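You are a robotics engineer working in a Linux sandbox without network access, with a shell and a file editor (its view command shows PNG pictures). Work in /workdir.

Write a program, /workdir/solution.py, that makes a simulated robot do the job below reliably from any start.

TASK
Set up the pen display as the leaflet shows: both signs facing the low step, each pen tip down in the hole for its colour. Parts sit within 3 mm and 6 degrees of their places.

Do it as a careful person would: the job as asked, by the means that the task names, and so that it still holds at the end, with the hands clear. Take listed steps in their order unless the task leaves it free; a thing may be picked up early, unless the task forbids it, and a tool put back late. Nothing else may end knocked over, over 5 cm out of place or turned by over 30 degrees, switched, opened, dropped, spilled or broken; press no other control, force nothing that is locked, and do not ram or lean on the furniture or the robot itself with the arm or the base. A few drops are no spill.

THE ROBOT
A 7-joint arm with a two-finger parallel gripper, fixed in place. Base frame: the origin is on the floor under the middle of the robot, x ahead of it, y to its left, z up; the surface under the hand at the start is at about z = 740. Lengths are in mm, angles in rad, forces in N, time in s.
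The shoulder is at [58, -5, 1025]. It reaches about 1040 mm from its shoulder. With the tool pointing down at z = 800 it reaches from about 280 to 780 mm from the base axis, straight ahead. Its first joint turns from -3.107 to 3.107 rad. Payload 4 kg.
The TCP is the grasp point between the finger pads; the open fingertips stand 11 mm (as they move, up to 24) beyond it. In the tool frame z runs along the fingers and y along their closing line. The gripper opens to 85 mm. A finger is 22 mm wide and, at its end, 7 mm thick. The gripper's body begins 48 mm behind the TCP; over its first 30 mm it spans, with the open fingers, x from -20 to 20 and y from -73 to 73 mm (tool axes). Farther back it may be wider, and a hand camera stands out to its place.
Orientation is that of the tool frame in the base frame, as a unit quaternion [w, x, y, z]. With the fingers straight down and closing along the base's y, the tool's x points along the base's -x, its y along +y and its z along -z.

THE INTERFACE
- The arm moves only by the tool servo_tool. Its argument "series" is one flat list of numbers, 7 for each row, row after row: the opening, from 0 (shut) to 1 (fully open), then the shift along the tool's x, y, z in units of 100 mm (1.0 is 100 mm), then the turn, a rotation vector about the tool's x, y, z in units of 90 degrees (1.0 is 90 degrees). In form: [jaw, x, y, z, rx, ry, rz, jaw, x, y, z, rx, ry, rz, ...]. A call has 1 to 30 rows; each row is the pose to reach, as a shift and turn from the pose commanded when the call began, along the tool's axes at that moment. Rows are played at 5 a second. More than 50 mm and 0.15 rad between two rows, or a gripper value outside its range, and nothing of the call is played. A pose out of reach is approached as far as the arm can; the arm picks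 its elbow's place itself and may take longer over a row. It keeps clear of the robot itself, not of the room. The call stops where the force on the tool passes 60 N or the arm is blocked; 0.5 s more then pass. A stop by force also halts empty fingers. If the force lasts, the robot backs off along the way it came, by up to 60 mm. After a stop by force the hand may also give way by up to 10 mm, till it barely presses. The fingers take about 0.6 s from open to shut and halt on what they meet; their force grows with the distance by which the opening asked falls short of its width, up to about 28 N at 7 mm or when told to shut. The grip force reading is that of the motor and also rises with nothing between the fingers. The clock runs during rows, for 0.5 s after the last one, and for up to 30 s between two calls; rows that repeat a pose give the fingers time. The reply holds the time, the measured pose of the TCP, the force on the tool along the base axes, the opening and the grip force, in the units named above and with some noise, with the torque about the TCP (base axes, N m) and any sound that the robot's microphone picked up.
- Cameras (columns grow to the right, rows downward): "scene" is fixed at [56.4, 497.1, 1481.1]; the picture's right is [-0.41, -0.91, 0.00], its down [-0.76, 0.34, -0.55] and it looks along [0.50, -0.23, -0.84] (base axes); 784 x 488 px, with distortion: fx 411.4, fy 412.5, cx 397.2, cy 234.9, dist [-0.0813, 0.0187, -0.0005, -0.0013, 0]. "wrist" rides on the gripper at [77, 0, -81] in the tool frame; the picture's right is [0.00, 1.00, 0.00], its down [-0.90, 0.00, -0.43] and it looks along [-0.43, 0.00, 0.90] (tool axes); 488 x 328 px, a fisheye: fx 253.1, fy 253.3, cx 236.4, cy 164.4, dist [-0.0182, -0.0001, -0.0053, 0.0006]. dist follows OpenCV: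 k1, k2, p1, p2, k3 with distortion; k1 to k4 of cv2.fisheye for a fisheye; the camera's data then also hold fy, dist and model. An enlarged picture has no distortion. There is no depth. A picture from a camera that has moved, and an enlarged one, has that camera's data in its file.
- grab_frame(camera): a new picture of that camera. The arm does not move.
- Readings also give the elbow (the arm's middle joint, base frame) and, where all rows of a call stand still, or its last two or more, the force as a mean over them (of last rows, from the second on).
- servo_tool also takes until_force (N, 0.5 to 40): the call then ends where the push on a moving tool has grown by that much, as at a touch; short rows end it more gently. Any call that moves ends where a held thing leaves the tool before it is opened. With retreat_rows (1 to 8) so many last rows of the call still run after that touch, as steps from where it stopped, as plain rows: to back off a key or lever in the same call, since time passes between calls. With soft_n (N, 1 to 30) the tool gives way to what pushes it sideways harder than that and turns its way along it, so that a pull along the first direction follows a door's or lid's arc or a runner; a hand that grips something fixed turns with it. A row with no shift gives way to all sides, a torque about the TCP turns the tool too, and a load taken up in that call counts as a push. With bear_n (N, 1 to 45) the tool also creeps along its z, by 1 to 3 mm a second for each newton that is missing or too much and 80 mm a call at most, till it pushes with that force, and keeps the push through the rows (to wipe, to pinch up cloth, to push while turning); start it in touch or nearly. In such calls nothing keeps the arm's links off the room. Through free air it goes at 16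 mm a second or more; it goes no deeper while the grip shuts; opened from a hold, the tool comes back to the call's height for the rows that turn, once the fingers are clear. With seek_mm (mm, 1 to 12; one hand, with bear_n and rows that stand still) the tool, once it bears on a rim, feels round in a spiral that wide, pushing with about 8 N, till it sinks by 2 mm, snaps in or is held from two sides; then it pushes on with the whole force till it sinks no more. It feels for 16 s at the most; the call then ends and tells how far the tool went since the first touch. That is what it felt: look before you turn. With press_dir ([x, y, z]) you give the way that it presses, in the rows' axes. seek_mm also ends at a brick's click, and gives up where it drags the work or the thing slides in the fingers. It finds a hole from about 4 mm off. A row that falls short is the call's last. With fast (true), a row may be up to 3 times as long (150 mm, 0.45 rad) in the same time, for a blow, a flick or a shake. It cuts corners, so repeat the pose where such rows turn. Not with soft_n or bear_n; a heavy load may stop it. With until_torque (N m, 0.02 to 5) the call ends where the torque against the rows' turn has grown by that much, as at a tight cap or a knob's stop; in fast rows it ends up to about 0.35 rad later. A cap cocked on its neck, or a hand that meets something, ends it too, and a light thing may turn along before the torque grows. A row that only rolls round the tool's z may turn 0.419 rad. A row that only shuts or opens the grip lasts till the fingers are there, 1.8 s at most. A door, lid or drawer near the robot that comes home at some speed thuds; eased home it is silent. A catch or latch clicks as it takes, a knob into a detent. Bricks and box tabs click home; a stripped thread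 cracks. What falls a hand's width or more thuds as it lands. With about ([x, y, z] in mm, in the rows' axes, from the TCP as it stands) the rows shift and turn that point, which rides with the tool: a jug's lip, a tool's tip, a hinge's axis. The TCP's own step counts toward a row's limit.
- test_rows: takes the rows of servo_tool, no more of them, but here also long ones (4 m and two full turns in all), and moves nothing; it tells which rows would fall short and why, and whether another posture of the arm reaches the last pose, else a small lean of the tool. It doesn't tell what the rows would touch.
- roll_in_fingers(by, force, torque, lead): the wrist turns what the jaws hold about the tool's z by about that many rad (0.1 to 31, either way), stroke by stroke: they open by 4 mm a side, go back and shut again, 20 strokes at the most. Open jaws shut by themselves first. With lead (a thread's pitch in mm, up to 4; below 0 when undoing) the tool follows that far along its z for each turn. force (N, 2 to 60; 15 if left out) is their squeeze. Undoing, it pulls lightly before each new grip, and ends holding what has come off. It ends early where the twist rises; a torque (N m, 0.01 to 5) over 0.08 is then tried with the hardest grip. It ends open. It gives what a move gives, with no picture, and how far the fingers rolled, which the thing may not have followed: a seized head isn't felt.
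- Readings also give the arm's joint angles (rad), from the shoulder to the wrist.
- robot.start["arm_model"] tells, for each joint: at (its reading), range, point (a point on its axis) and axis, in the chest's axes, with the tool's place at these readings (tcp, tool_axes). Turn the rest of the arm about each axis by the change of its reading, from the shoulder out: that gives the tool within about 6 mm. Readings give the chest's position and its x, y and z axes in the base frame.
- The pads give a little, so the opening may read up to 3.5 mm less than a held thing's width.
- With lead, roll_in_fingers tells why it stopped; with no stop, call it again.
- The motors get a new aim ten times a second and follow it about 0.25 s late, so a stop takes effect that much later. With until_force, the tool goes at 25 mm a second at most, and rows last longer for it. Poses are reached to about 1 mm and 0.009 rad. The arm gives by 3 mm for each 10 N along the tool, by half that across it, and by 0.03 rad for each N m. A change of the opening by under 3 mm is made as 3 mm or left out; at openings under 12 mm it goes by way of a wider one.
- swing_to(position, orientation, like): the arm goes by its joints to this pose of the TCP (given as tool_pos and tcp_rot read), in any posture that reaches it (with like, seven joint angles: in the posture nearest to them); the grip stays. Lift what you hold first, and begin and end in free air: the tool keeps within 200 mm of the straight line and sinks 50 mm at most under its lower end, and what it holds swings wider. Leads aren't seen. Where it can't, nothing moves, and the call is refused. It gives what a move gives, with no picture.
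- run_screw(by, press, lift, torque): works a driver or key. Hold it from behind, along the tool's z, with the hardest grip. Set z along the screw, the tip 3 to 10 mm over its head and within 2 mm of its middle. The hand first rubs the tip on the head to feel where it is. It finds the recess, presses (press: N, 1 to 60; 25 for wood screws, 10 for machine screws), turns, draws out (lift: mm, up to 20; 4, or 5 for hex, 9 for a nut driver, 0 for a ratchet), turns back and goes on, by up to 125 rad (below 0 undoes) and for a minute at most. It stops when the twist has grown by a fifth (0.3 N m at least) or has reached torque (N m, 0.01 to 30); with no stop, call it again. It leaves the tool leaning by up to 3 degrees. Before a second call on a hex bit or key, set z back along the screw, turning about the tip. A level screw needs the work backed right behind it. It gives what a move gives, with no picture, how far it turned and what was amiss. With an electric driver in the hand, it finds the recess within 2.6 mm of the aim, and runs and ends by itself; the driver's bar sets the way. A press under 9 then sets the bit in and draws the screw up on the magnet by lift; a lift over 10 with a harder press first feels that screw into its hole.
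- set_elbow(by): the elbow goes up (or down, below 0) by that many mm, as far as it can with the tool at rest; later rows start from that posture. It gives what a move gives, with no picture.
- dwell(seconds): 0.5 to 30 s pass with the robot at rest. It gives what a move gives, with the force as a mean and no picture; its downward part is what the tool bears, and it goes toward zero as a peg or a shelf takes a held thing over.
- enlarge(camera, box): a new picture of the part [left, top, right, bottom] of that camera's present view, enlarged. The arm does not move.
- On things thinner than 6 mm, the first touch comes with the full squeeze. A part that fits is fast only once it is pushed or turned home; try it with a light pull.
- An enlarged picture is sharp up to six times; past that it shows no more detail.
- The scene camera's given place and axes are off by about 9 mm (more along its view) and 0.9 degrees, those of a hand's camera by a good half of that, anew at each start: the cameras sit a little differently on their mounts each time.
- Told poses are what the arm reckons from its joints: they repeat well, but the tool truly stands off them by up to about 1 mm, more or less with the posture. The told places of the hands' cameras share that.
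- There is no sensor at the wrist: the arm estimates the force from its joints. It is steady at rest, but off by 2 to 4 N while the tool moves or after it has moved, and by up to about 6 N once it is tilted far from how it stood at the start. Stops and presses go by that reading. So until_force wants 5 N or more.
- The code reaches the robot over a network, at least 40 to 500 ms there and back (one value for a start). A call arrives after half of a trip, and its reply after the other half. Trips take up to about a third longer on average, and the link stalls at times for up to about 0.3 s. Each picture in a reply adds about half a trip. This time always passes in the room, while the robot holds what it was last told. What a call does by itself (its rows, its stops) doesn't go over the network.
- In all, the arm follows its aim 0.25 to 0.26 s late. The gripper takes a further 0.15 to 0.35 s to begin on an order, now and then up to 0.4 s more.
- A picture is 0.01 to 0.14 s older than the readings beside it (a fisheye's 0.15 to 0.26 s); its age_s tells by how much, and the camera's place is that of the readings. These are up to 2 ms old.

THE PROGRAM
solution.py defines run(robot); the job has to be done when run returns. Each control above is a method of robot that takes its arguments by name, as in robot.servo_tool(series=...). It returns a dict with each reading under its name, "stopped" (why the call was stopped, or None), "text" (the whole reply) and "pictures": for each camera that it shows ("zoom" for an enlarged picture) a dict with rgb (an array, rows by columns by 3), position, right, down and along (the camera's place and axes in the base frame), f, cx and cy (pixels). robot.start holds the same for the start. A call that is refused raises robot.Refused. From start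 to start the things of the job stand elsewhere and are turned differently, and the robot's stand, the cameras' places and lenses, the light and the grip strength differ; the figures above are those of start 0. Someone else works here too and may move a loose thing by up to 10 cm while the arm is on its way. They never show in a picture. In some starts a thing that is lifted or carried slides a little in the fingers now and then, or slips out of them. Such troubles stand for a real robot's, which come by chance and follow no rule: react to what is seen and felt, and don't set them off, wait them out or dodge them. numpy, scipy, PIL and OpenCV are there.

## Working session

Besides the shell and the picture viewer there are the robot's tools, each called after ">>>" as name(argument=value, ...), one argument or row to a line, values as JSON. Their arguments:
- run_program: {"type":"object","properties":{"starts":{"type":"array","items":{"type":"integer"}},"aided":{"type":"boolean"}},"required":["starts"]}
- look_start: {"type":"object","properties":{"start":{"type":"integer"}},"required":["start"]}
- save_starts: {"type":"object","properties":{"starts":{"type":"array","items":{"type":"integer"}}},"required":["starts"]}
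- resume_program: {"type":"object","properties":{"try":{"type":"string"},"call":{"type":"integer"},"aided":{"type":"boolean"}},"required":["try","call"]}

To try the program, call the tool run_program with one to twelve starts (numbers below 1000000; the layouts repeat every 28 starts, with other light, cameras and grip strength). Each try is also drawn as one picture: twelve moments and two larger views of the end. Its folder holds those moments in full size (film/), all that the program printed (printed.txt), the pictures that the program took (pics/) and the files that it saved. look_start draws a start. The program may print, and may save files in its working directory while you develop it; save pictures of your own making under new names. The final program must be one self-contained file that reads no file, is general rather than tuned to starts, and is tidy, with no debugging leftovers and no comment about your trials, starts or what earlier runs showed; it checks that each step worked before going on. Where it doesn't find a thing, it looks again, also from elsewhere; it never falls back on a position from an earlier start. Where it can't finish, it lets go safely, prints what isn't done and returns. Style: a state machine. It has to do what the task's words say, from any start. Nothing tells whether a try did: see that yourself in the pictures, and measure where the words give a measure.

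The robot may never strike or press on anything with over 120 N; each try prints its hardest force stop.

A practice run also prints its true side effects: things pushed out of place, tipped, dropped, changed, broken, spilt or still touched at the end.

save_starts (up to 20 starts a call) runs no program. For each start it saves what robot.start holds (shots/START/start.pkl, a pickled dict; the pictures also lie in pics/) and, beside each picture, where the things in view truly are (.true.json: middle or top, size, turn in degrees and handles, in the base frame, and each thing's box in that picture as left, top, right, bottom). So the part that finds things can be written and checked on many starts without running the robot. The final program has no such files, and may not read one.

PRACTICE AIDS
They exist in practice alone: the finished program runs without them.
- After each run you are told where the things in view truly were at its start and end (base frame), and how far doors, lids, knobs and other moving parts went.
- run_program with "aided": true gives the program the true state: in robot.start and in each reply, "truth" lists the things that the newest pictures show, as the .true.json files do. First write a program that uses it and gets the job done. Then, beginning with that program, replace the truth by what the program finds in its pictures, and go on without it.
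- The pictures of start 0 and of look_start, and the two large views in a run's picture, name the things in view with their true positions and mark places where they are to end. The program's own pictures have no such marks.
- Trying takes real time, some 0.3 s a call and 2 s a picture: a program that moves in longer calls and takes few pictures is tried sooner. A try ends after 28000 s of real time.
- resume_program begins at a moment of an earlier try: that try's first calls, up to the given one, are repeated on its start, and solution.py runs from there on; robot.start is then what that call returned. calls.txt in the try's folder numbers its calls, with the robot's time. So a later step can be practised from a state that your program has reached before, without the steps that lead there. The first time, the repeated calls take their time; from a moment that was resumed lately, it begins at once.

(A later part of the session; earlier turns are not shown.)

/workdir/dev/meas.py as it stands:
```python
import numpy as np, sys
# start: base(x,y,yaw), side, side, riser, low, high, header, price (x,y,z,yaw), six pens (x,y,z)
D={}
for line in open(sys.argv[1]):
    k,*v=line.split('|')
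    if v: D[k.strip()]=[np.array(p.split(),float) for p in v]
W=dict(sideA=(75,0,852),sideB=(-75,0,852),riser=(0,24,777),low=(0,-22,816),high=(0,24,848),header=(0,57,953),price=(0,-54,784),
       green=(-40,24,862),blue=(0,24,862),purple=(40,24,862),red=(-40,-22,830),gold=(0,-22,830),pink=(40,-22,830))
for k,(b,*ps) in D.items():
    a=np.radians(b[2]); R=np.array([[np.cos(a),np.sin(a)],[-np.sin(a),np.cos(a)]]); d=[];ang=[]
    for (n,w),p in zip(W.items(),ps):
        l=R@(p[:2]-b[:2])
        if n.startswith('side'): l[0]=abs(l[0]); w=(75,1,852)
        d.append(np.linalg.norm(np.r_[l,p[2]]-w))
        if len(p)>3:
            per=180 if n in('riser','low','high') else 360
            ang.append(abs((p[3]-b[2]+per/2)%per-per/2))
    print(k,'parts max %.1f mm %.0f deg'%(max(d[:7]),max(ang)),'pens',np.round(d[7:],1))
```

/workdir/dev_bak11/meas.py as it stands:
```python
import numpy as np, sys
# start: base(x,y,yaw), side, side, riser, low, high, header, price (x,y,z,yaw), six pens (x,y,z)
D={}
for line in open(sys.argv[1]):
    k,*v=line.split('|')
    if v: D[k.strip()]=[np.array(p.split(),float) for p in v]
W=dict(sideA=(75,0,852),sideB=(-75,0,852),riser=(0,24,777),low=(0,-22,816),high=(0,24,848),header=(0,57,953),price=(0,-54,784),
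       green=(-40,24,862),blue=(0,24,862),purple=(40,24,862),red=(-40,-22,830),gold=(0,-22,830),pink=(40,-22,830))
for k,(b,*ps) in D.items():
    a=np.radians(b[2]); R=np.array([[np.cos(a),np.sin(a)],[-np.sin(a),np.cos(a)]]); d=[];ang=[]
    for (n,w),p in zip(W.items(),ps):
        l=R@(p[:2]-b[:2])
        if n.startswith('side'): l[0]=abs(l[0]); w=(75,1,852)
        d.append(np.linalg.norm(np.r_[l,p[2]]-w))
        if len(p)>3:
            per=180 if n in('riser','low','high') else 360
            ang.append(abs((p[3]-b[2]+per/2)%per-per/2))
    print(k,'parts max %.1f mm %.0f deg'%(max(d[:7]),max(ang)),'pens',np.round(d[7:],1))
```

>>> run_program(
  starts=[1035,1036,1037,1038,1039,1040,1041,1042,1043,1044],
  aided=false,
)

```text
start 1035: the program ran to its end; ended at 786 s after 340 calls; force stops 0; side effects: none; picture: runs/060_start1035/film.png
truly, at the start (base frame, mm): resin base middle [441.0, 266.0, 752.0], turned 52.0 degrees; stepped side middle [203.0, 604.0, 846.0], turned -47.0 degrees; stepped side middle [255.0, 550.0, 846.0], turned -47.0 degrees; riser block middle [322.0, 458.0, 777.0], turned -133.0 degrees; pen rail middle [135.0, 437.0, 770.0], turned -47.0 degrees; pen rail middle [177.0, 476.0, 770.0], turned -47.0 degrees; header sign middle [720.0, 173.0, 775.0], turned -50.0 degrees; price sign middle [671.0, 131.0, 766.0], turned -50.0 degrees; green click pen middle [602.0, -5.0, 830.0], turned -50.0 degrees; blue click pen middle [609.0, 79.0, 830.0], turned -50.0 degrees; purple click pen middle [525.0, 84.0, 830.0], turned -50.0 degrees; red click pen middle [648.0, 31.0, 830.0], turned -50.0 degrees; gold click pen middle [570.0, 125.0, 830.0], turned -50.0 degrees; pink click pen middle [563.0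, 40.0, 830.0], turned -50.0 degrees; pen and sign board middle [640.0, 105.0, 769.0], turned -50.0 degrees
truly, at the end (base frame, mm): resin base middle [441.0, 267.0, 752.0], turned 52.0 degrees; stepped side middle [486.0, 327.0, 852.0], turned 52.0 degrees; stepped side middle [394.0, 208.0, 852.0], turned 52.0 degrees; riser block middle [422.0, 281.0, 777.0], turned -128.0 degrees; pen rail middle [458.0, 254.0, 816.0], turned -128.0 degrees; pen rail middle [421.0, 282.0, 848.0], turned -128.0 degrees; header sign middle [396.0, 301.0, 953.0], turned 52.0 degrees; price sign middle [484.0, 234.0, 784.0], turned 52.0 degrees; green click pen middle [399.0, 250.0, 862.0], turned -127.0 degrees; blue click pen middle [422.0, 280.0, 862.0], turned -128.0 degrees; purple click pen middle [445.0, 315.0, 862.0], turned -128.0 degrees; red click pen middle [433.0, 224.0, 830.0], turned -128.0 degrees; gold click pen middle [457.0, 255.0, 830.0], turned -128.0 degrees; pink click pen middle [481.0, 286.0, 830.0], turned -128.0 degrees; pen display leaflet middle [655.0, 482.0, 873.0], turned -41.0 degrees; pen and sign board middle [640.0, 105.0, 769.0], turned -50.0 degrees
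The pen display is set up.

start 1036: the program ran to its end; ended at 797 s after 372 calls; force stops 0; side effects: none; picture: runs/060_start1036/film.png
truly, at the start (base frame, mm): resin base middle [396.0, 83.0, 752.0], turned -9.0 degrees; stepped side middle [545.0, 426.0, 846.0], turned -105.0 degrees; stepped side middle [526.0, 354.0, 846.0], turned -105.0 degrees; riser block middle [526.0, 273.0, 777.0], turned 54.0 degrees; pen rail middle [367.0, 396.0, 770.0], turned -105.0 degrees; pen rail middle [422.0, 382.0, 770.0], turned -105.0 degrees; header sign middle [570.0, -180.0, 775.0], turned -90.0 degrees; price sign middle [505.0, -180.0, 766.0], turned -90.0 degrees; green click pen middle [365.0, -239.0, 830.0], turned -90.0 degrees; blue click pen middle [425.0, -179.0, 830.0], turned -90.0 degrees; purple click pen middle [364.0, -121.0, 830.0], turned -90.0 degrees; red click pen middle [424.0, -241.0, 830.0], turned -90.0 degrees; gold click pen middle [425.0, -119.0, 830.0], turned -90.0 degrees; pink click pen middle [365.0, -179.0, 830.0], turned -90.0 degrees; stand parts board middle [472.0, 368.0, 753.0], turned -105.0 degrees
truly, at the end (base frame, mm): resin base middle [396.0, 83.0, 752.0], turned -9.0 degrees; stepped side middle [470.0, 72.0, 852.0], turned -9.0 degrees; stepped side middle [322.0, 96.0, 852.0], turned -9.0 degrees; riser block middle [400.0, 107.0, 777.0], turned -9.0 degrees; pen rail middle [393.0, 62.0, 816.0], turned 171.0 degrees; pen rail middle [400.0, 107.0, 848.0], turned 171.0 degrees; header sign middle [405.0, 139.0, 953.0], turned -10.0 degrees; price sign middle [387.0, 30.0, 784.0], turned -9.0 degrees; green click pen middle [360.0, 116.0, 862.0], turned 171.0 degrees; blue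 click pen middle [399.0, 109.0, 862.0], turned 170.0 degrees; purple click pen middle [441.0, 99.0, 862.0], turned 171.0 degrees; red click pen middle [354.0, 67.0, 830.0], turned 171.0 degrees; gold click pen middle [394.0, 61.0, 830.0], turned 171.0 degrees; pink click pen middle [433.0, 57.0, 830.0], turned 171.0 degrees; pen and sign board middle [465.0, -180.0, 769.0], turned -90.0 degrees
The pen display is set up.

start 1037: the program ran to its end; ended at 884 s after 419 calls; force stops 0; side effects: none; picture: runs/060_start1037/film.png
truly, at the start (base frame, mm): resin base middle [508.0, 450.0, 752.0], turned -153.0 degrees; stepped side middle [292.0, 702.0, 846.0], turned -51.0 degrees; stepped side middle [340.0, 644.0, 846.0], turned -51.0 degrees; riser block middle [388.0, 593.0, 777.0], turned 39.0 degrees; pen rail middle [213.0, 540.0, 770.0], turned -51.0 degrees; pen rail middle [257.0, 576.0, 770.0], turned -51.0 degrees; header sign middle [761.0, 316.0, 775.0], turned -42.0 degrees; price sign middle [717.0, 268.0, 766.0], turned -42.0 degrees; green click pen middle [666.0, 125.0, 830.0], turned -42.0 degrees; blue click pen middle [662.0, 209.0, 830.0], turned -42.0 degrees; purple click pen middle [579.0, 203.0, 830.0], turned -42.0 degrees; red click pen middle [708.0, 167.0, 830.0], turned -42.0 degrees; gold click pen middle [618.0, 250.0, 830.0], turned -42.0 degrees; pink click pen middle [622.0, 165.0, 830.0], turned -42.0 degrees; pen and sign board middle [690.0, 238.0, 769.0], turned -42.0 degrees
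truly, at the end (base frame, mm): resin base middle [508.0, 450.0, 752.0], turned -153.0 degrees; stepped side middle [442.0, 416.0, 852.0], turned -153.0 degrees; stepped side middle [575.0, 483.0, 852.0], turned -153.0 degrees; riser block middle [519.0, 429.0, 777.0], turned 27.0 degrees; pen rail middle [498.0, 470.0, 816.0], turned -153.0 degrees; pen rail middle [519.0, 428.0, 848.0], turned -153.0 degrees; header sign middle [534.0, 400.0, 953.0], turned -153.0 degrees; price sign middle [484.0, 499.0, 784.0], turned -153.0 degrees; green click pen middle [555.0, 445.0, 862.0], turned 27.0 degrees; blue click pen middle [518.0, 427.0, 862.0], turned 28.0 degrees; purple click pen middle [483.0, 409.0, 862.0], turned 28.0 degrees; red click pen middle [536.0, 487.0, 830.0], turned 27.0 degrees; gold click pen middle [499.0, 468.0, 830.0], turned 26.0 degrees; pink click pen middle [463.0, 451.0, 830.0], turned 27.0 degrees; pen display leaflet middle [696.0, 669.0, 873.0], turned -48.0 degrees; stand parts board middle [297.0, 609.0, 753.0], turned -51.0 degrees
approach riser: it is not where it was
The pen display is set up.

start 1038: the program ran to its end; ended at 969 s after 384 calls; force stops 0; side effects: none; picture: runs/060_start1038/film.png
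truly, at the start (base frame, mm): resin base middle [332.0, 449.0, 752.0], turned 133.0 degrees; stepped side middle [184.0, 796.0, 846.0], turned -53.0 degrees; stepped side middle [229.0, 736.0, 846.0], turned -53.0 degrees; riser block middle [330.0, 651.0, 774.0], turned -64.0 degrees; pen rail middle [97.0, 637.0, 770.0], turned -53.0 degrees; pen rail middle [143.0, 672.0, 770.0], turned -53.0 degrees; header sign middle [666.0, 339.0, 775.0], turned -49.0 degrees; price sign middle [617.0, 296.0, 766.0], turned -49.0 degrees; green click pen middle [550.0, 160.0, 830.0], turned -49.0 degrees; blue click pen middle [556.0, 244.0, 830.0], turned -49.0 degrees; purple click pen middle [472.0, 248.0, 830.0], turned -49.0 degrees; red click pen middle [596.0, 197.0, 830.0], turned -49.0 degrees; gold click pen middle [516.0, 290.0, 830.0], turned -49.0 degrees; pink click pen middle [511.0, 205.0, 830.0], turned -49.0 degrees
truly, at the end (base frame, mm): resin base middle [332.0, 449.0, 752.0], turned 133.0 degrees; stepped side middle [280.0, 503.0, 852.0], turned 133.0 degrees; stepped side middle [383.0, 394.0, 852.0], turned 133.0 degrees; riser block middle [315.0, 432.0, 777.0], turned -47.0 degrees; pen rail middle [349.0, 464.0, 816.0], turned -47.0 degrees; pen rail middle [314.0, 433.0, 848.0], turned -47.0 degrees; header sign middle [291.0, 411.0, 953.0], turned 133.0 degrees; price sign middle [372.0, 486.0, 784.0], turned 133.0 degrees; green click pen middle [342.0, 402.0, 862.0], turned -47.0 degrees; blue click pen middle [314.0, 435.0, 862.0], turned -47.0 degrees; purple click pen middle [287.0, 461.0, 862.0], turned -47.0 degrees; red click pen middle [376.0, 433.0, 830.0], turned -47.0 degrees; gold click pen middle [348.0, 463.0, 830.0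], turned -47.0 degrees; pink click pen middle [321.0, 493.0, 830.0], turned -47.0 degrees; pen display leaflet middle [651.0, 598.0, 873.0], turned -42.0 degrees
The pen display is set up.

start 1039: the program ran to its end; ended at 704 s after 329 calls; force stops 0; side effects: none; picture: runs/060_start1039/film.png
truly, at the start (base frame, mm): resin base middle [430.0, 335.0, 752.0], turned -112.0 degrees; stepped side middle [268.0, 667.0, 846.0], turned -53.0 degrees; stepped side middle [313.0, 607.0, 846.0], turned -53.0 degrees; riser block middle [373.0, 514.0, 777.0], turned -140.0 degrees; pen rail middle [182.0, 508.0, 770.0], turned -53.0 degrees; pen rail middle [227.0, 542.0, 770.0], turned -53.0 degrees; header sign middle [742.0, 205.0, 775.0], turned -45.0 degrees; price sign middle [697.0, 159.0, 766.0], turned -45.0 degrees; green click pen middle [639.0, 18.0, 830.0], turned -45.0 degrees; blue click pen middle [639.0, 103.0, 830.0], turned -45.0 degrees; purple click pen middle [555.0, 101.0, 830.0], turned -45.0 degrees; red click pen middle [682.0, 58.0, 830.0], turned -45.0 degrees; gold click pen middle [596.0, 146.0, 830.0], turned -45.0 degrees; pink click pen middle [596.0, 61.0, 830.0], turned -45.0 degrees; stand parts board middle [268.0, 573.0, 753.0], turned -53.0 degrees
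truly, at the end (base frame, mm): resin base middle [430.0, 335.0, 752.0], turned -112.0 degrees; stepped side middle [402.0, 265.0, 852.0], turned -112.0 degrees; stepped side middle [458.0, 404.0, 852.0], turned -112.0 degrees; riser block middle [452.0, 326.0, 777.0], turned -112.0 degrees; pen rail middle [408.0, 343.0, 816.0], turned -112.0 degrees; pen rail middle [451.0, 326.0, 848.0], turned -112.0 degrees; header sign middle [482.0, 314.0, 953.0], turned -112.0 degrees; price sign middle [380.0, 355.0, 784.0], turned -112.0 degrees; green click pen middle [464.0, 362.0, 862.0], turned 68.0 degrees; blue click pen middle [453.0, 326.0, 862.0], turned 68.0 degrees; purple click pen middle [438.0, 289.0, 862.0], turned 68.0 degrees; red click pen middle [422.0, 380.0, 830.0], turned 68.0 degrees; gold click pen middle [410.0, 343.0, 830.0], turned 68.0 degrees; pink click pen middle [394.0, 304.0, 830.0], turned 68.0 degrees; pen display leaflet middle [729.0, 534.0, 873.0], turned -43.0 degrees
The pen display is set up.

start 1040: the program ran to its end; ended at 795 s after 339 calls; force stops 0; side effects: none; picture: runs/060_start1040/film.png
truly, at the start (base frame, mm): resin base middle [508.0, 13.0, 752.0], turned -97.0 degrees; stepped side middle [556.0, 379.0, 846.0], turned -107.0 degrees; stepped side middle [534.0, 307.0, 846.0], turned -107.0 degrees; riser block middle [510.0, 235.0, 777.0], turned 12.0 degrees; pen rail middle [377.0, 355.0, 770.0], turned -107.0 degrees; pen rail middle [432.0, 338.0, 770.0], turned -107.0 degrees; header sign middle [564.0, -253.0, 775.0], turned -87.0 degrees; price sign middle [499.0, -256.0, 766.0], turned -87.0 degrees; green click pen middle [362.0, -323.0, 830.0], turned -87.0 degrees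; blue click pen middle [418.0, -260.0, 830.0], turned -87.0 degrees; purple click pen middle [354.0, -206.0, 830.0], turned -87.0 degrees; red click pen middle [421.0, -322.0, 830.0], turned -87.0 degrees; gold click pen middle [415.0, -200.0, 830.0], turned -87.0 degrees; pink click pen middle [358.0, -263.0, 830.0], turned -87.0 degrees; pen and sign board middle [459.0, -259.0, 769.0], turned -87.0 degrees
truly, at the end (base frame, mm): resin base middle [508.0, 13.0, 752.0], turned -97.0 degrees; stepped side middle [500.0, -62.0, 852.0], turned -97.0 degrees; stepped side middle [517.0, 87.0, 852.0], turned -97.0 degrees; riser block middle [532.0, 10.0, 777.0], turned 83.0 degrees; pen rail middle [486.0, 16.0, 816.0], turned -97.0 degrees; pen rail middle [531.0, 10.0, 848.0], turned -97.0 degrees; header sign middle [565.0, 6.0, 953.0], turned -97.0 degrees; price sign middle [455.0, 19.0, 784.0], turned -97.0 degrees; green click pen middle [535.0, 50.0, 862.0], turned 173.0 degrees; blue click pen middle [530.0, 10.0, 862.0], turned 83.0 degrees; purple click pen middle [526.0, -28.0, 862.0], turned 83.0 degrees; red click pen middle [489.0, 56.0, 830.0], turned 84.0 degrees; gold click pen middle [484.0, 16.0, 830.0], turned 83.0 degrees; pink click pen middle [480.0, -24.0, 830.0], turned 84.0 degrees; pen display leaflet middle [773.0, -65.0, 873.0], turned -90.0 degrees; pen and sign board middle [459.0, -259.0, 769.0], turned -87.0 degrees
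The pen display is set up.

start 1041: the program ran to its end; ended at 823 s after 330 calls; force stops 0; side effects: none; picture: runs/060_start1041/film.png
truly, at the start (base frame, mm): resin base middle [359.0, 425.0, 752.0], turned 88.0 degrees; stepped side middle [85.0, 668.0, 846.0], turned -41.0 degrees; stepped side middle [141.0, 619.0, 846.0], turned -41.0 degrees; riser block middle [197.0, 576.0, 777.0], turned 49.0 degrees; pen rail middle [34.0, 494.0, 770.0], turned -41.0 degrees; pen rail middle [72.0, 538.0, 770.0], turned -41.0 degrees; header sign middle [601.0, 276.0, 775.0], turned -45.0 degrees; price sign middle [555.0, 230.0, 766.0], turned -45.0 degrees; green click pen middle [497.0, 89.0, 830.0], turned -45.0 degrees; blue click pen middle [497.0, 174.0, 830.0], turned -45.0 degrees; purple click pen middle [414.0, 172.0, 830.0], turned -45.0 degrees; red click pen middle [541.0, 129.0, 830.0], turned -45.0 degrees; gold click pen middle [455.0, 216.0, 830.0], turned -45.0 degrees; pink click pen middle [455.0, 131.0, 830.0], turned -45.0 degrees; stand parts board middle [105.0, 576.0, 753.0], turned -41.0 degrees; pen and sign board middle [527.0, 202.0, 769.0], turned -45.0 degrees
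truly, at the end (base frame, mm): resin base middle [359.0, 425.0, 752.0], turned 88.0 degrees; stepped side middle [360.0, 500.0, 852.0], turned 88.0 degrees; stepped side middle [356.0, 350.0, 852.0], turned 88.0 degrees; riser block middle [335.0, 425.0, 777.0], turned 88.0 degrees; pen rail middle [382.0, 424.0, 816.0], turned -92.0 degrees; pen rail middle [336.0, 425.0, 848.0], turned -92.0 degrees; header sign middle [303.0, 426.0, 953.0], turned 88.0 degrees; price sign middle [413.0, 423.0, 784.0], turned 88.0 degrees; green click pen middle [336.0, 385.0, 862.0], turned -92.0 degrees; blue click pen middle [337.0, 424.0, 862.0], turned -92.0 degrees; purple click pen middle [338.0, 465.0, 862.0], turned -92.0 degrees; red click pen middle [382.0, 386.0, 830.0], turned -92.0 degrees; gold click pen middle [383.0, 423.0, 830.0], turned -92.0 degrees; pink click pen middle [384.0, 464.0, 830.0], turned -92.0 degrees; pen display leaflet middle [576.0, 591.0, 873.0], turned -42.0 degrees; pen and sign board middle [528.0, 202.0, 769.0], turned -45.0 degrees
The pen display is set up.

start 1042: the program ran to its end; ended at 742 s after 331 calls; force stops 0; side effects: none; picture: runs/060_start1042/film.png
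truly, at the start (base frame, mm): resin base middle [451.0, 375.0, 752.0], turned 139.0 degrees; stepped side middle [185.0, 641.0, 846.0], turned -37.0 degrees; stepped side middle [245.0, 596.0, 846.0], turned -37.0 degrees; riser block middle [310.0, 531.0, 777.0], turned 7.0 degrees; pen rail middle [145.0, 465.0, 770.0], turned -37.0 degrees; pen rail middle [180.0, 511.0, 770.0], turned -37.0 degrees; header sign middle [707.0, 240.0, 775.0], turned -45.0 degrees; price sign middle [661.0, 194.0, 766.0], turned -45.0 degrees; green click pen middle [603.0, 54.0, 830.0], turned -45.0 degrees; blue click pen middle [603.0, 138.0, 830.0], turned -45.0 degrees; purple click pen middle [520.0, 136.0, 830.0], turned -45.0 degrees; red click pen middle [647.0, 94.0, 830.0], turned -45.0 degrees; gold click pen middle [561.0, 181.0, 830.0], turned -45.0 degrees; pink click pen middle [561.0, 96.0, 830.0], turned -45.0 degrees; stand parts board middle [211.0, 551.0, 753.0], turned -37.0 degrees
truly, at the end (base frame, mm): resin base middle [451.0, 375.0, 752.0], turned 139.0 degrees; stepped side middle [394.0, 424.0, 852.0], turned 139.0 degrees; stepped side middle [507.0, 325.0, 852.0], turned 139.0 degrees; riser block middle [435.0, 357.0, 777.0], turned -41.0 degrees; pen rail middle [465.0, 392.0, 816.0], turned 139.0 degrees; pen rail middle [435.0, 357.0, 848.0], turned 139.0 degrees; header sign middle [413.0, 332.0, 953.0], turned 139.0 degrees; price sign middle [486.0, 416.0, 784.0], turned 139.0 degrees; green click pen middle [463.0, 331.0, 862.0], turned -42.0 degrees; blue click pen middle [435.0, 355.0, 862.0], turned -41.0 degrees; purple click pen middle [405.0, 385.0, 862.0], turned -41.0 degrees; red click pen middle [493.0, 365.0, 830.0],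 turned -41.0 degrees; gold click pen middle [466.0, 391.0, 830.0], turned -41.0 degrees; pink click pen middle [435.0, 416.0, 830.0], turned -41.0 degrees; pen display leaflet middle [642.0, 573.0, 873.0], turned -52.0 degrees; pen and sign board middle [633.0, 166.0, 769.0], turned -45.0 degrees
The pen display is set up.

start 1043: the program ran to its end; ended at 738 s after 352 calls; force stops 0; side effects: none; picture: runs/060_start1043/film.png
truly, at the start (base frame, mm): resin base middle [362.0, 298.0, 752.0], turned 161.0 degrees; stepped side middle [188.0, 619.0, 846.0], turned -45.0 degrees; stepped side middle [241.0, 566.0, 846.0], turned -45.0 degrees; riser block middle [293.0, 520.0, 777.0], turned 45.0 degrees; pen rail middle [125.0, 450.0, 770.0], turned -45.0 degrees; pen rail middle [165.0, 491.0, 770.0], turned -45.0 degrees; header sign middle [684.0, 209.0, 775.0], turned -49.0 degrees; price sign middle [635.0, 166.0, 766.0], turned -49.0 degrees; green click pen middle [568.0, 29.0, 830.0], turned -49.0 degrees; blue click pen middle [574.0, 114.0, 830.0], turned -49.0 degrees; purple click pen middle [490.0, 117.0, 830.0], turned -49.0 degrees; red click pen middle [615.0, 66.0, 830.0], turned -49.0 degrees; gold click pen middle [534.0, 159.0, 830.0], turned -49.0 degrees; pink click pen middle [529.0, 74.0, 830.0], turned -49.0 degrees; stand parts board middle [202.0, 527.0, 753.0], turned -45.0 degrees; pen display leaflet middle [563.0, 617.0, 873.0], turned -57.0 degrees
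truly, at the end (base frame, mm): resin base middle [362.0, 298.0, 752.0], turned 161.0 degrees; stepped side middle [291.0, 321.0, 852.0], turned 161.0 degrees; stepped side middle [433.0, 272.0, 852.0], turned 161.0 degrees; riser block middle [355.0, 275.0, 777.0], turned -19.0 degrees; pen rail middle [369.0, 318.0, 816.0], turned 161.0 degrees; pen rail middle [354.0, 274.0, 848.0], turned 161.0 degrees; header sign middle [344.0, 243.0, 953.0], turned 161.0 degrees; price sign middle [380.0, 348.0, 784.0], turned 161.0 degrees; green click pen middle [394.0, 262.0, 862.0], turned -19.0 degrees; blue click pen middle [352.0, 274.0, 862.0], turned -18.0 degrees; purple click pen middle [315.0, 286.0, 862.0], turned -19.0 degrees; red click pen middle [407.0, 304.0, 830.0], turned -19.0 degrees; gold click pen middle [368.0, 317.0, 830.0], turned -19.0 degrees; pink click pen middle [331.0, 329.0, 830.0], turned -19.0 degrees; stand parts board middle [202.0, 527.0, 753.0], turned -45.0 degrees
The pen display is set up.

start 1044: the program ran to its end; ended at 811 s after 331 calls; force stops 0; side effects: none; picture: runs/060_start1044/film.png
truly, at the start (base frame, mm): resin base middle [475.0, 106.0, 752.0], turned -96.0 degrees; stepped side middle [538.0, 444.0, 846.0], turned -93.0 degrees; stepped side middle [534.0, 369.0, 846.0], turned -93.0 degrees; riser block middle [535.0, 299.0, 777.0], turned -3.0 degrees; pen rail middle [370.0, 376.0, 770.0], turned -93.0 degrees; pen rail middle [427.0, 374.0, 770.0], turned -93.0 degrees; header sign middle [570.0, -180.0, 775.0], turned -90.0 degrees; price sign middle [505.0, -180.0, 766.0], turned -90.0 degrees; green click pen middle [365.0, -239.0, 830.0], turned -90.0 degrees;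 blue click pen middle [425.0, -179.0, 830.0], turned -90.0 degrees; purple click pen middle [364.0, -121.0, 830.0], turned -90.0 degrees; red click pen middle [424.0, -241.0, 830.0], turned -90.0 degrees; gold click pen middle [425.0, -119.0, 830.0], turned -90.0 degrees; pink click pen middle [365.0, -179.0, 830.0], turned -90.0 degrees; stand parts board middle [478.0, 371.0, 753.0], turned -93.0 degrees; pen display leaflet middle [791.0, 56.0, 873.0], turned -74.0 degrees
truly, at the end (base frame, mm): resin base middle [475.0, 106.0, 752.0], turned -96.0 degrees; stepped side middle [468.0, 32.0, 852.0], turned -96.0 degrees; stepped side middle [485.0, 181.0, 852.0], turned -96.0 degrees; riser block middle [499.0, 103.0, 777.0], turned 83.0 degrees; pen rail middle [454.0, 109.0, 816.0], turned -96.0 degrees; pen rail middle [500.0, 104.0, 848.0], turned -97.0 degrees; header sign middle [532.0, 100.0, 953.0], turned -97.0 degrees; price sign middle [422.0, 113.0, 784.0], turned -96.0 degrees; green click pen middle [505.0, 142.0, 862.0], turned 83.0 degrees; blue click pen middle [498.0, 103.0, 862.0], turned 83.0 degrees; purple click pen middle [494.0, 66.0, 862.0], turned 84.0 degrees; red click pen middle [457.0, 149.0, 830.0], turned 83.0 degrees; gold click pen middle [453.0, 108.0, 830.0], turned 84.0 degrees; pink click pen middle [451.0, 69.0, 830.0], turned 83.0 degrees; pen display leaflet middle [791.0, 56.0, 873.0], turned -74.0 degrees; stand parts board middle [478.0, 371.0, 753.0], turned -93.0 degrees
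The pen display is set up.
```

```bash
cd /workdir/dev; cat > b60.txt <<'E'
1035|441 267 52|486 327 852 52|394 208 852 52|422 281 777 -128|458 254 816 -128|421 282 848 -128|396 301 953 52|484 234 784 52|399 250 862|422 280 862|445 315 862|433 224 830|457 255 830|481 286 830
1036|396 83 -9|470 72 852 -9|322 96 852 -9|400 107 777 -9|393 62 816 171|400 107 848 171|405 139 953 -10|387 30 784 -9|360 116 862|399 109 862|441 99 862|354 67 830|394 61 830|433 57 830
1037|508 450 -153|442 416 852 -153|575 483 852 -153|519 429 777 27|498 470 816 -153|519 428 848 -153|534 400 953 -153|484 499 784 -153|555 445 862|518 427 862|483 409 862|536 487 830|499 468 830|463 451 830
1038|332 449 133|280 503 852 133|383 394 852 133|315 432 777 -47|349 464 816 -47|314 433 848 -47|291 411 953 133|372 486 784 133|342 402 862|314 435 862|287 461 862|376 433 830|348 463 830|321 493 830
1039|430 335 -112|402 265 852 -112|458 404 852 -112|452 326 777 -112|408 343 816 -112|451 326 848 -112|482 314 953 -112|380 355 784 -112|464 362 862|453 326 862|438 289 862|422 380 830|410 343 830|394 304 830
1040|508 13 -97|500 -62 852 -97|517 87 852 -97|532 10 777 83|486 16 816 -97|531 10 848 -97|565 6 953 -97|455 19 784 -97|535 50 862|530 10 862|526 -28 862|489 56 830|484 16 830|480 -24 830
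1041|359 425 88|360 500 852 88|356 350 852 88|335 425 777 88|382 424 816 -92|336 425 848 -92|303 426 953 88|413 423 784 88|336 385 862|337 424 862|338 465 862|382 386 830|383 423 830|384 464 830
1042|451 375 139|394 424 852 139|507 325 852 139|435 357 777 -41|465 392 816 139|435 357 848 139|413 332 953 139|486 416 784 139|463 331 862|435 355 862|405 385 862|493 365 830|466 391 830|435 416 830
1043|362 298 161|291 321 852 161|433 272 852 161|355 275 777 -19|369 318 816 161|354 274 848 161|344 243 953 161|380 348 784 161|394 262 862|352 274 862|315 286 862|407 304 830|368 317 830|331 329 830
1044|475 106 -96|468 32 852 -96|485 181 852 -96|499 103 777 83|454 109 816 -96|500 104 848 -97|532 100 953 -97|422 113 784 -96|505 142 862|498 103 862|494 66 862|457 149 830|453 108 830|451 69 830
E
python3 meas.py b60.txt; md5sum ../solution.py ../final_v3.py.txt ../runs/060_start1044/solution.py; grep -n -i -E "dbg|log\(|open\(|start ?[0-9]|trial|earlier run" ../solution.py; python3 unused.py; cat ../runs/060_start10*/printed.txt | sort | uniq -c
```

```text
1035 parts max 1.1 mm 0 deg pens [1.6 1.8 2.4 2.2 2.  2.2]
1036 parts max 0.9 mm 1 deg pens [3.  2.4 2.3 1.1 1.5 2.2]
1037 parts max 1.0 mm 0 deg pens [1.8 1.8 1.5 2.5 1.9 0.8]
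1038 parts max 1.1 mm 0 deg pens [1.4 2.4 0.9 1.9 1.  0.3]
1039 parts max 1.6 mm 0 deg pens [3.4 0.7 0.7 2.6 0.5 2.2]
1040 parts max 1.2 mm 0 deg pens [1.7 1.8 1.9 2.1 2.2 1.3]
1041 parts max 1.4 mm 0 deg pens [2.5 2.7 1.8 3.  2.4 1.6]
1042 parts max 0.6 mm 0 deg pens [2.5 1.9 1.9 2.6 0.8 1.9]
1043 parts max 1.3 mm 0 deg pens [2.  2.5 2.7 1.8 2.1 2.8]
1044 parts max 1.5 mm 1 deg pens [2.3 1.  2.4 1.  0.3 2.1]
ea7fe20c019f476fb5fdc5a1b17aea8d  ../solution.py
ea7fe20c019f476fb5fdc5a1b17aea8d  ../final_v3.py.txt
ea7fe20c019f476fb5fdc5a1b17aea8d  ../runs/060_start1044/solution.py
undefined set()
     10 The pen display is set up.
      1 approach riser: it is not where it was
```

View /workdir/runs/060_start1044/film.png

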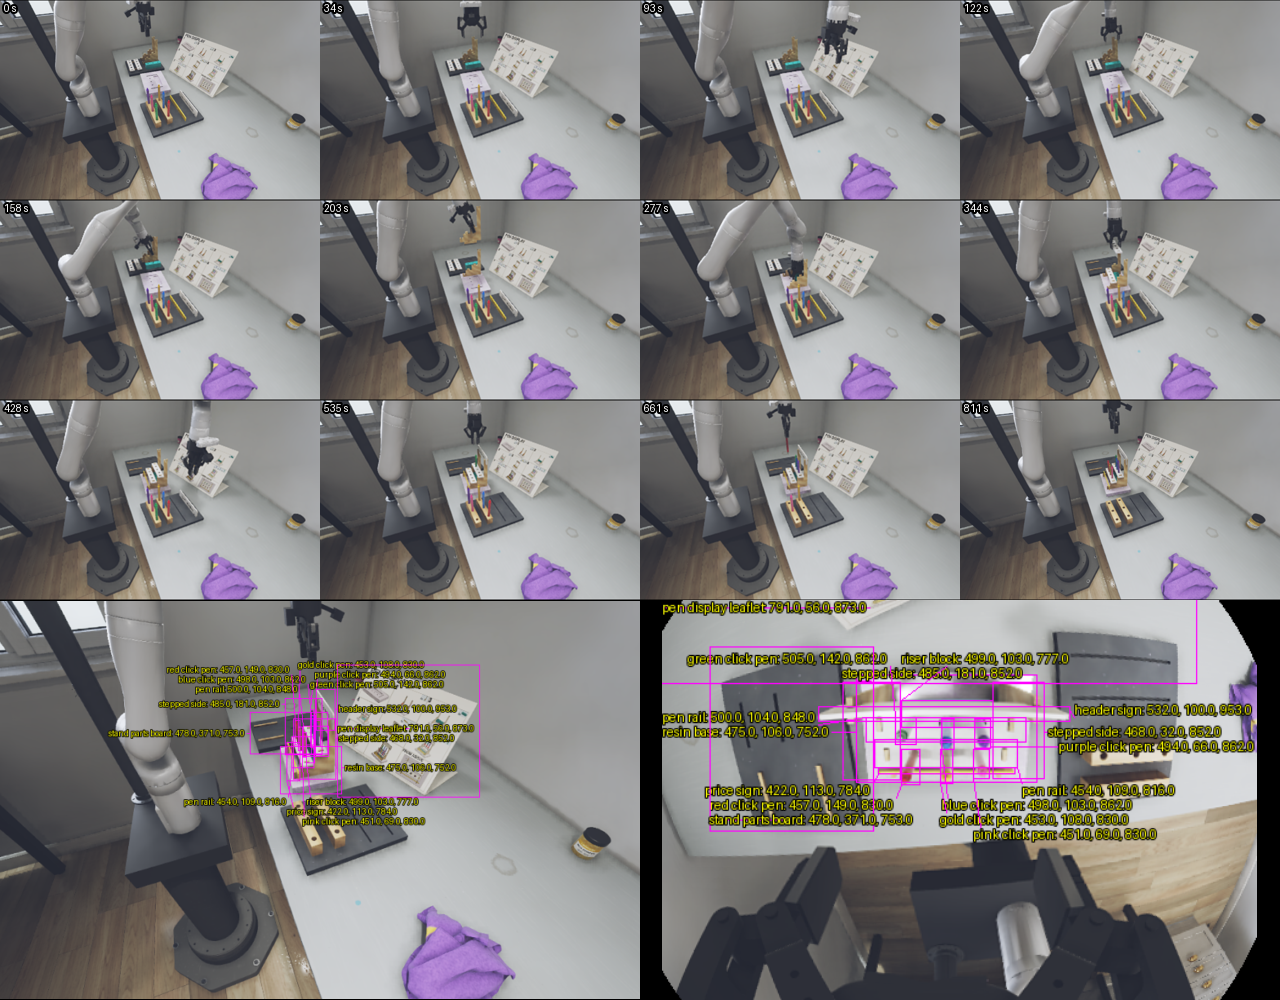

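```bash
cd /workdir; md5sum solution.py runs/060_start1044/solution.py; python3 -m py_compile solution.py && echo compiles; grep -c -E "dbg|log\(|open\(|exec\(" solution.py
```

```text
ea7fe20c019f476fb5fdc5a1b17aea8d  solution.py
ea7fe20c019f476fb5fdc5a1b17aea8d  runs/060_start1044/solution.py
compiles
0
```

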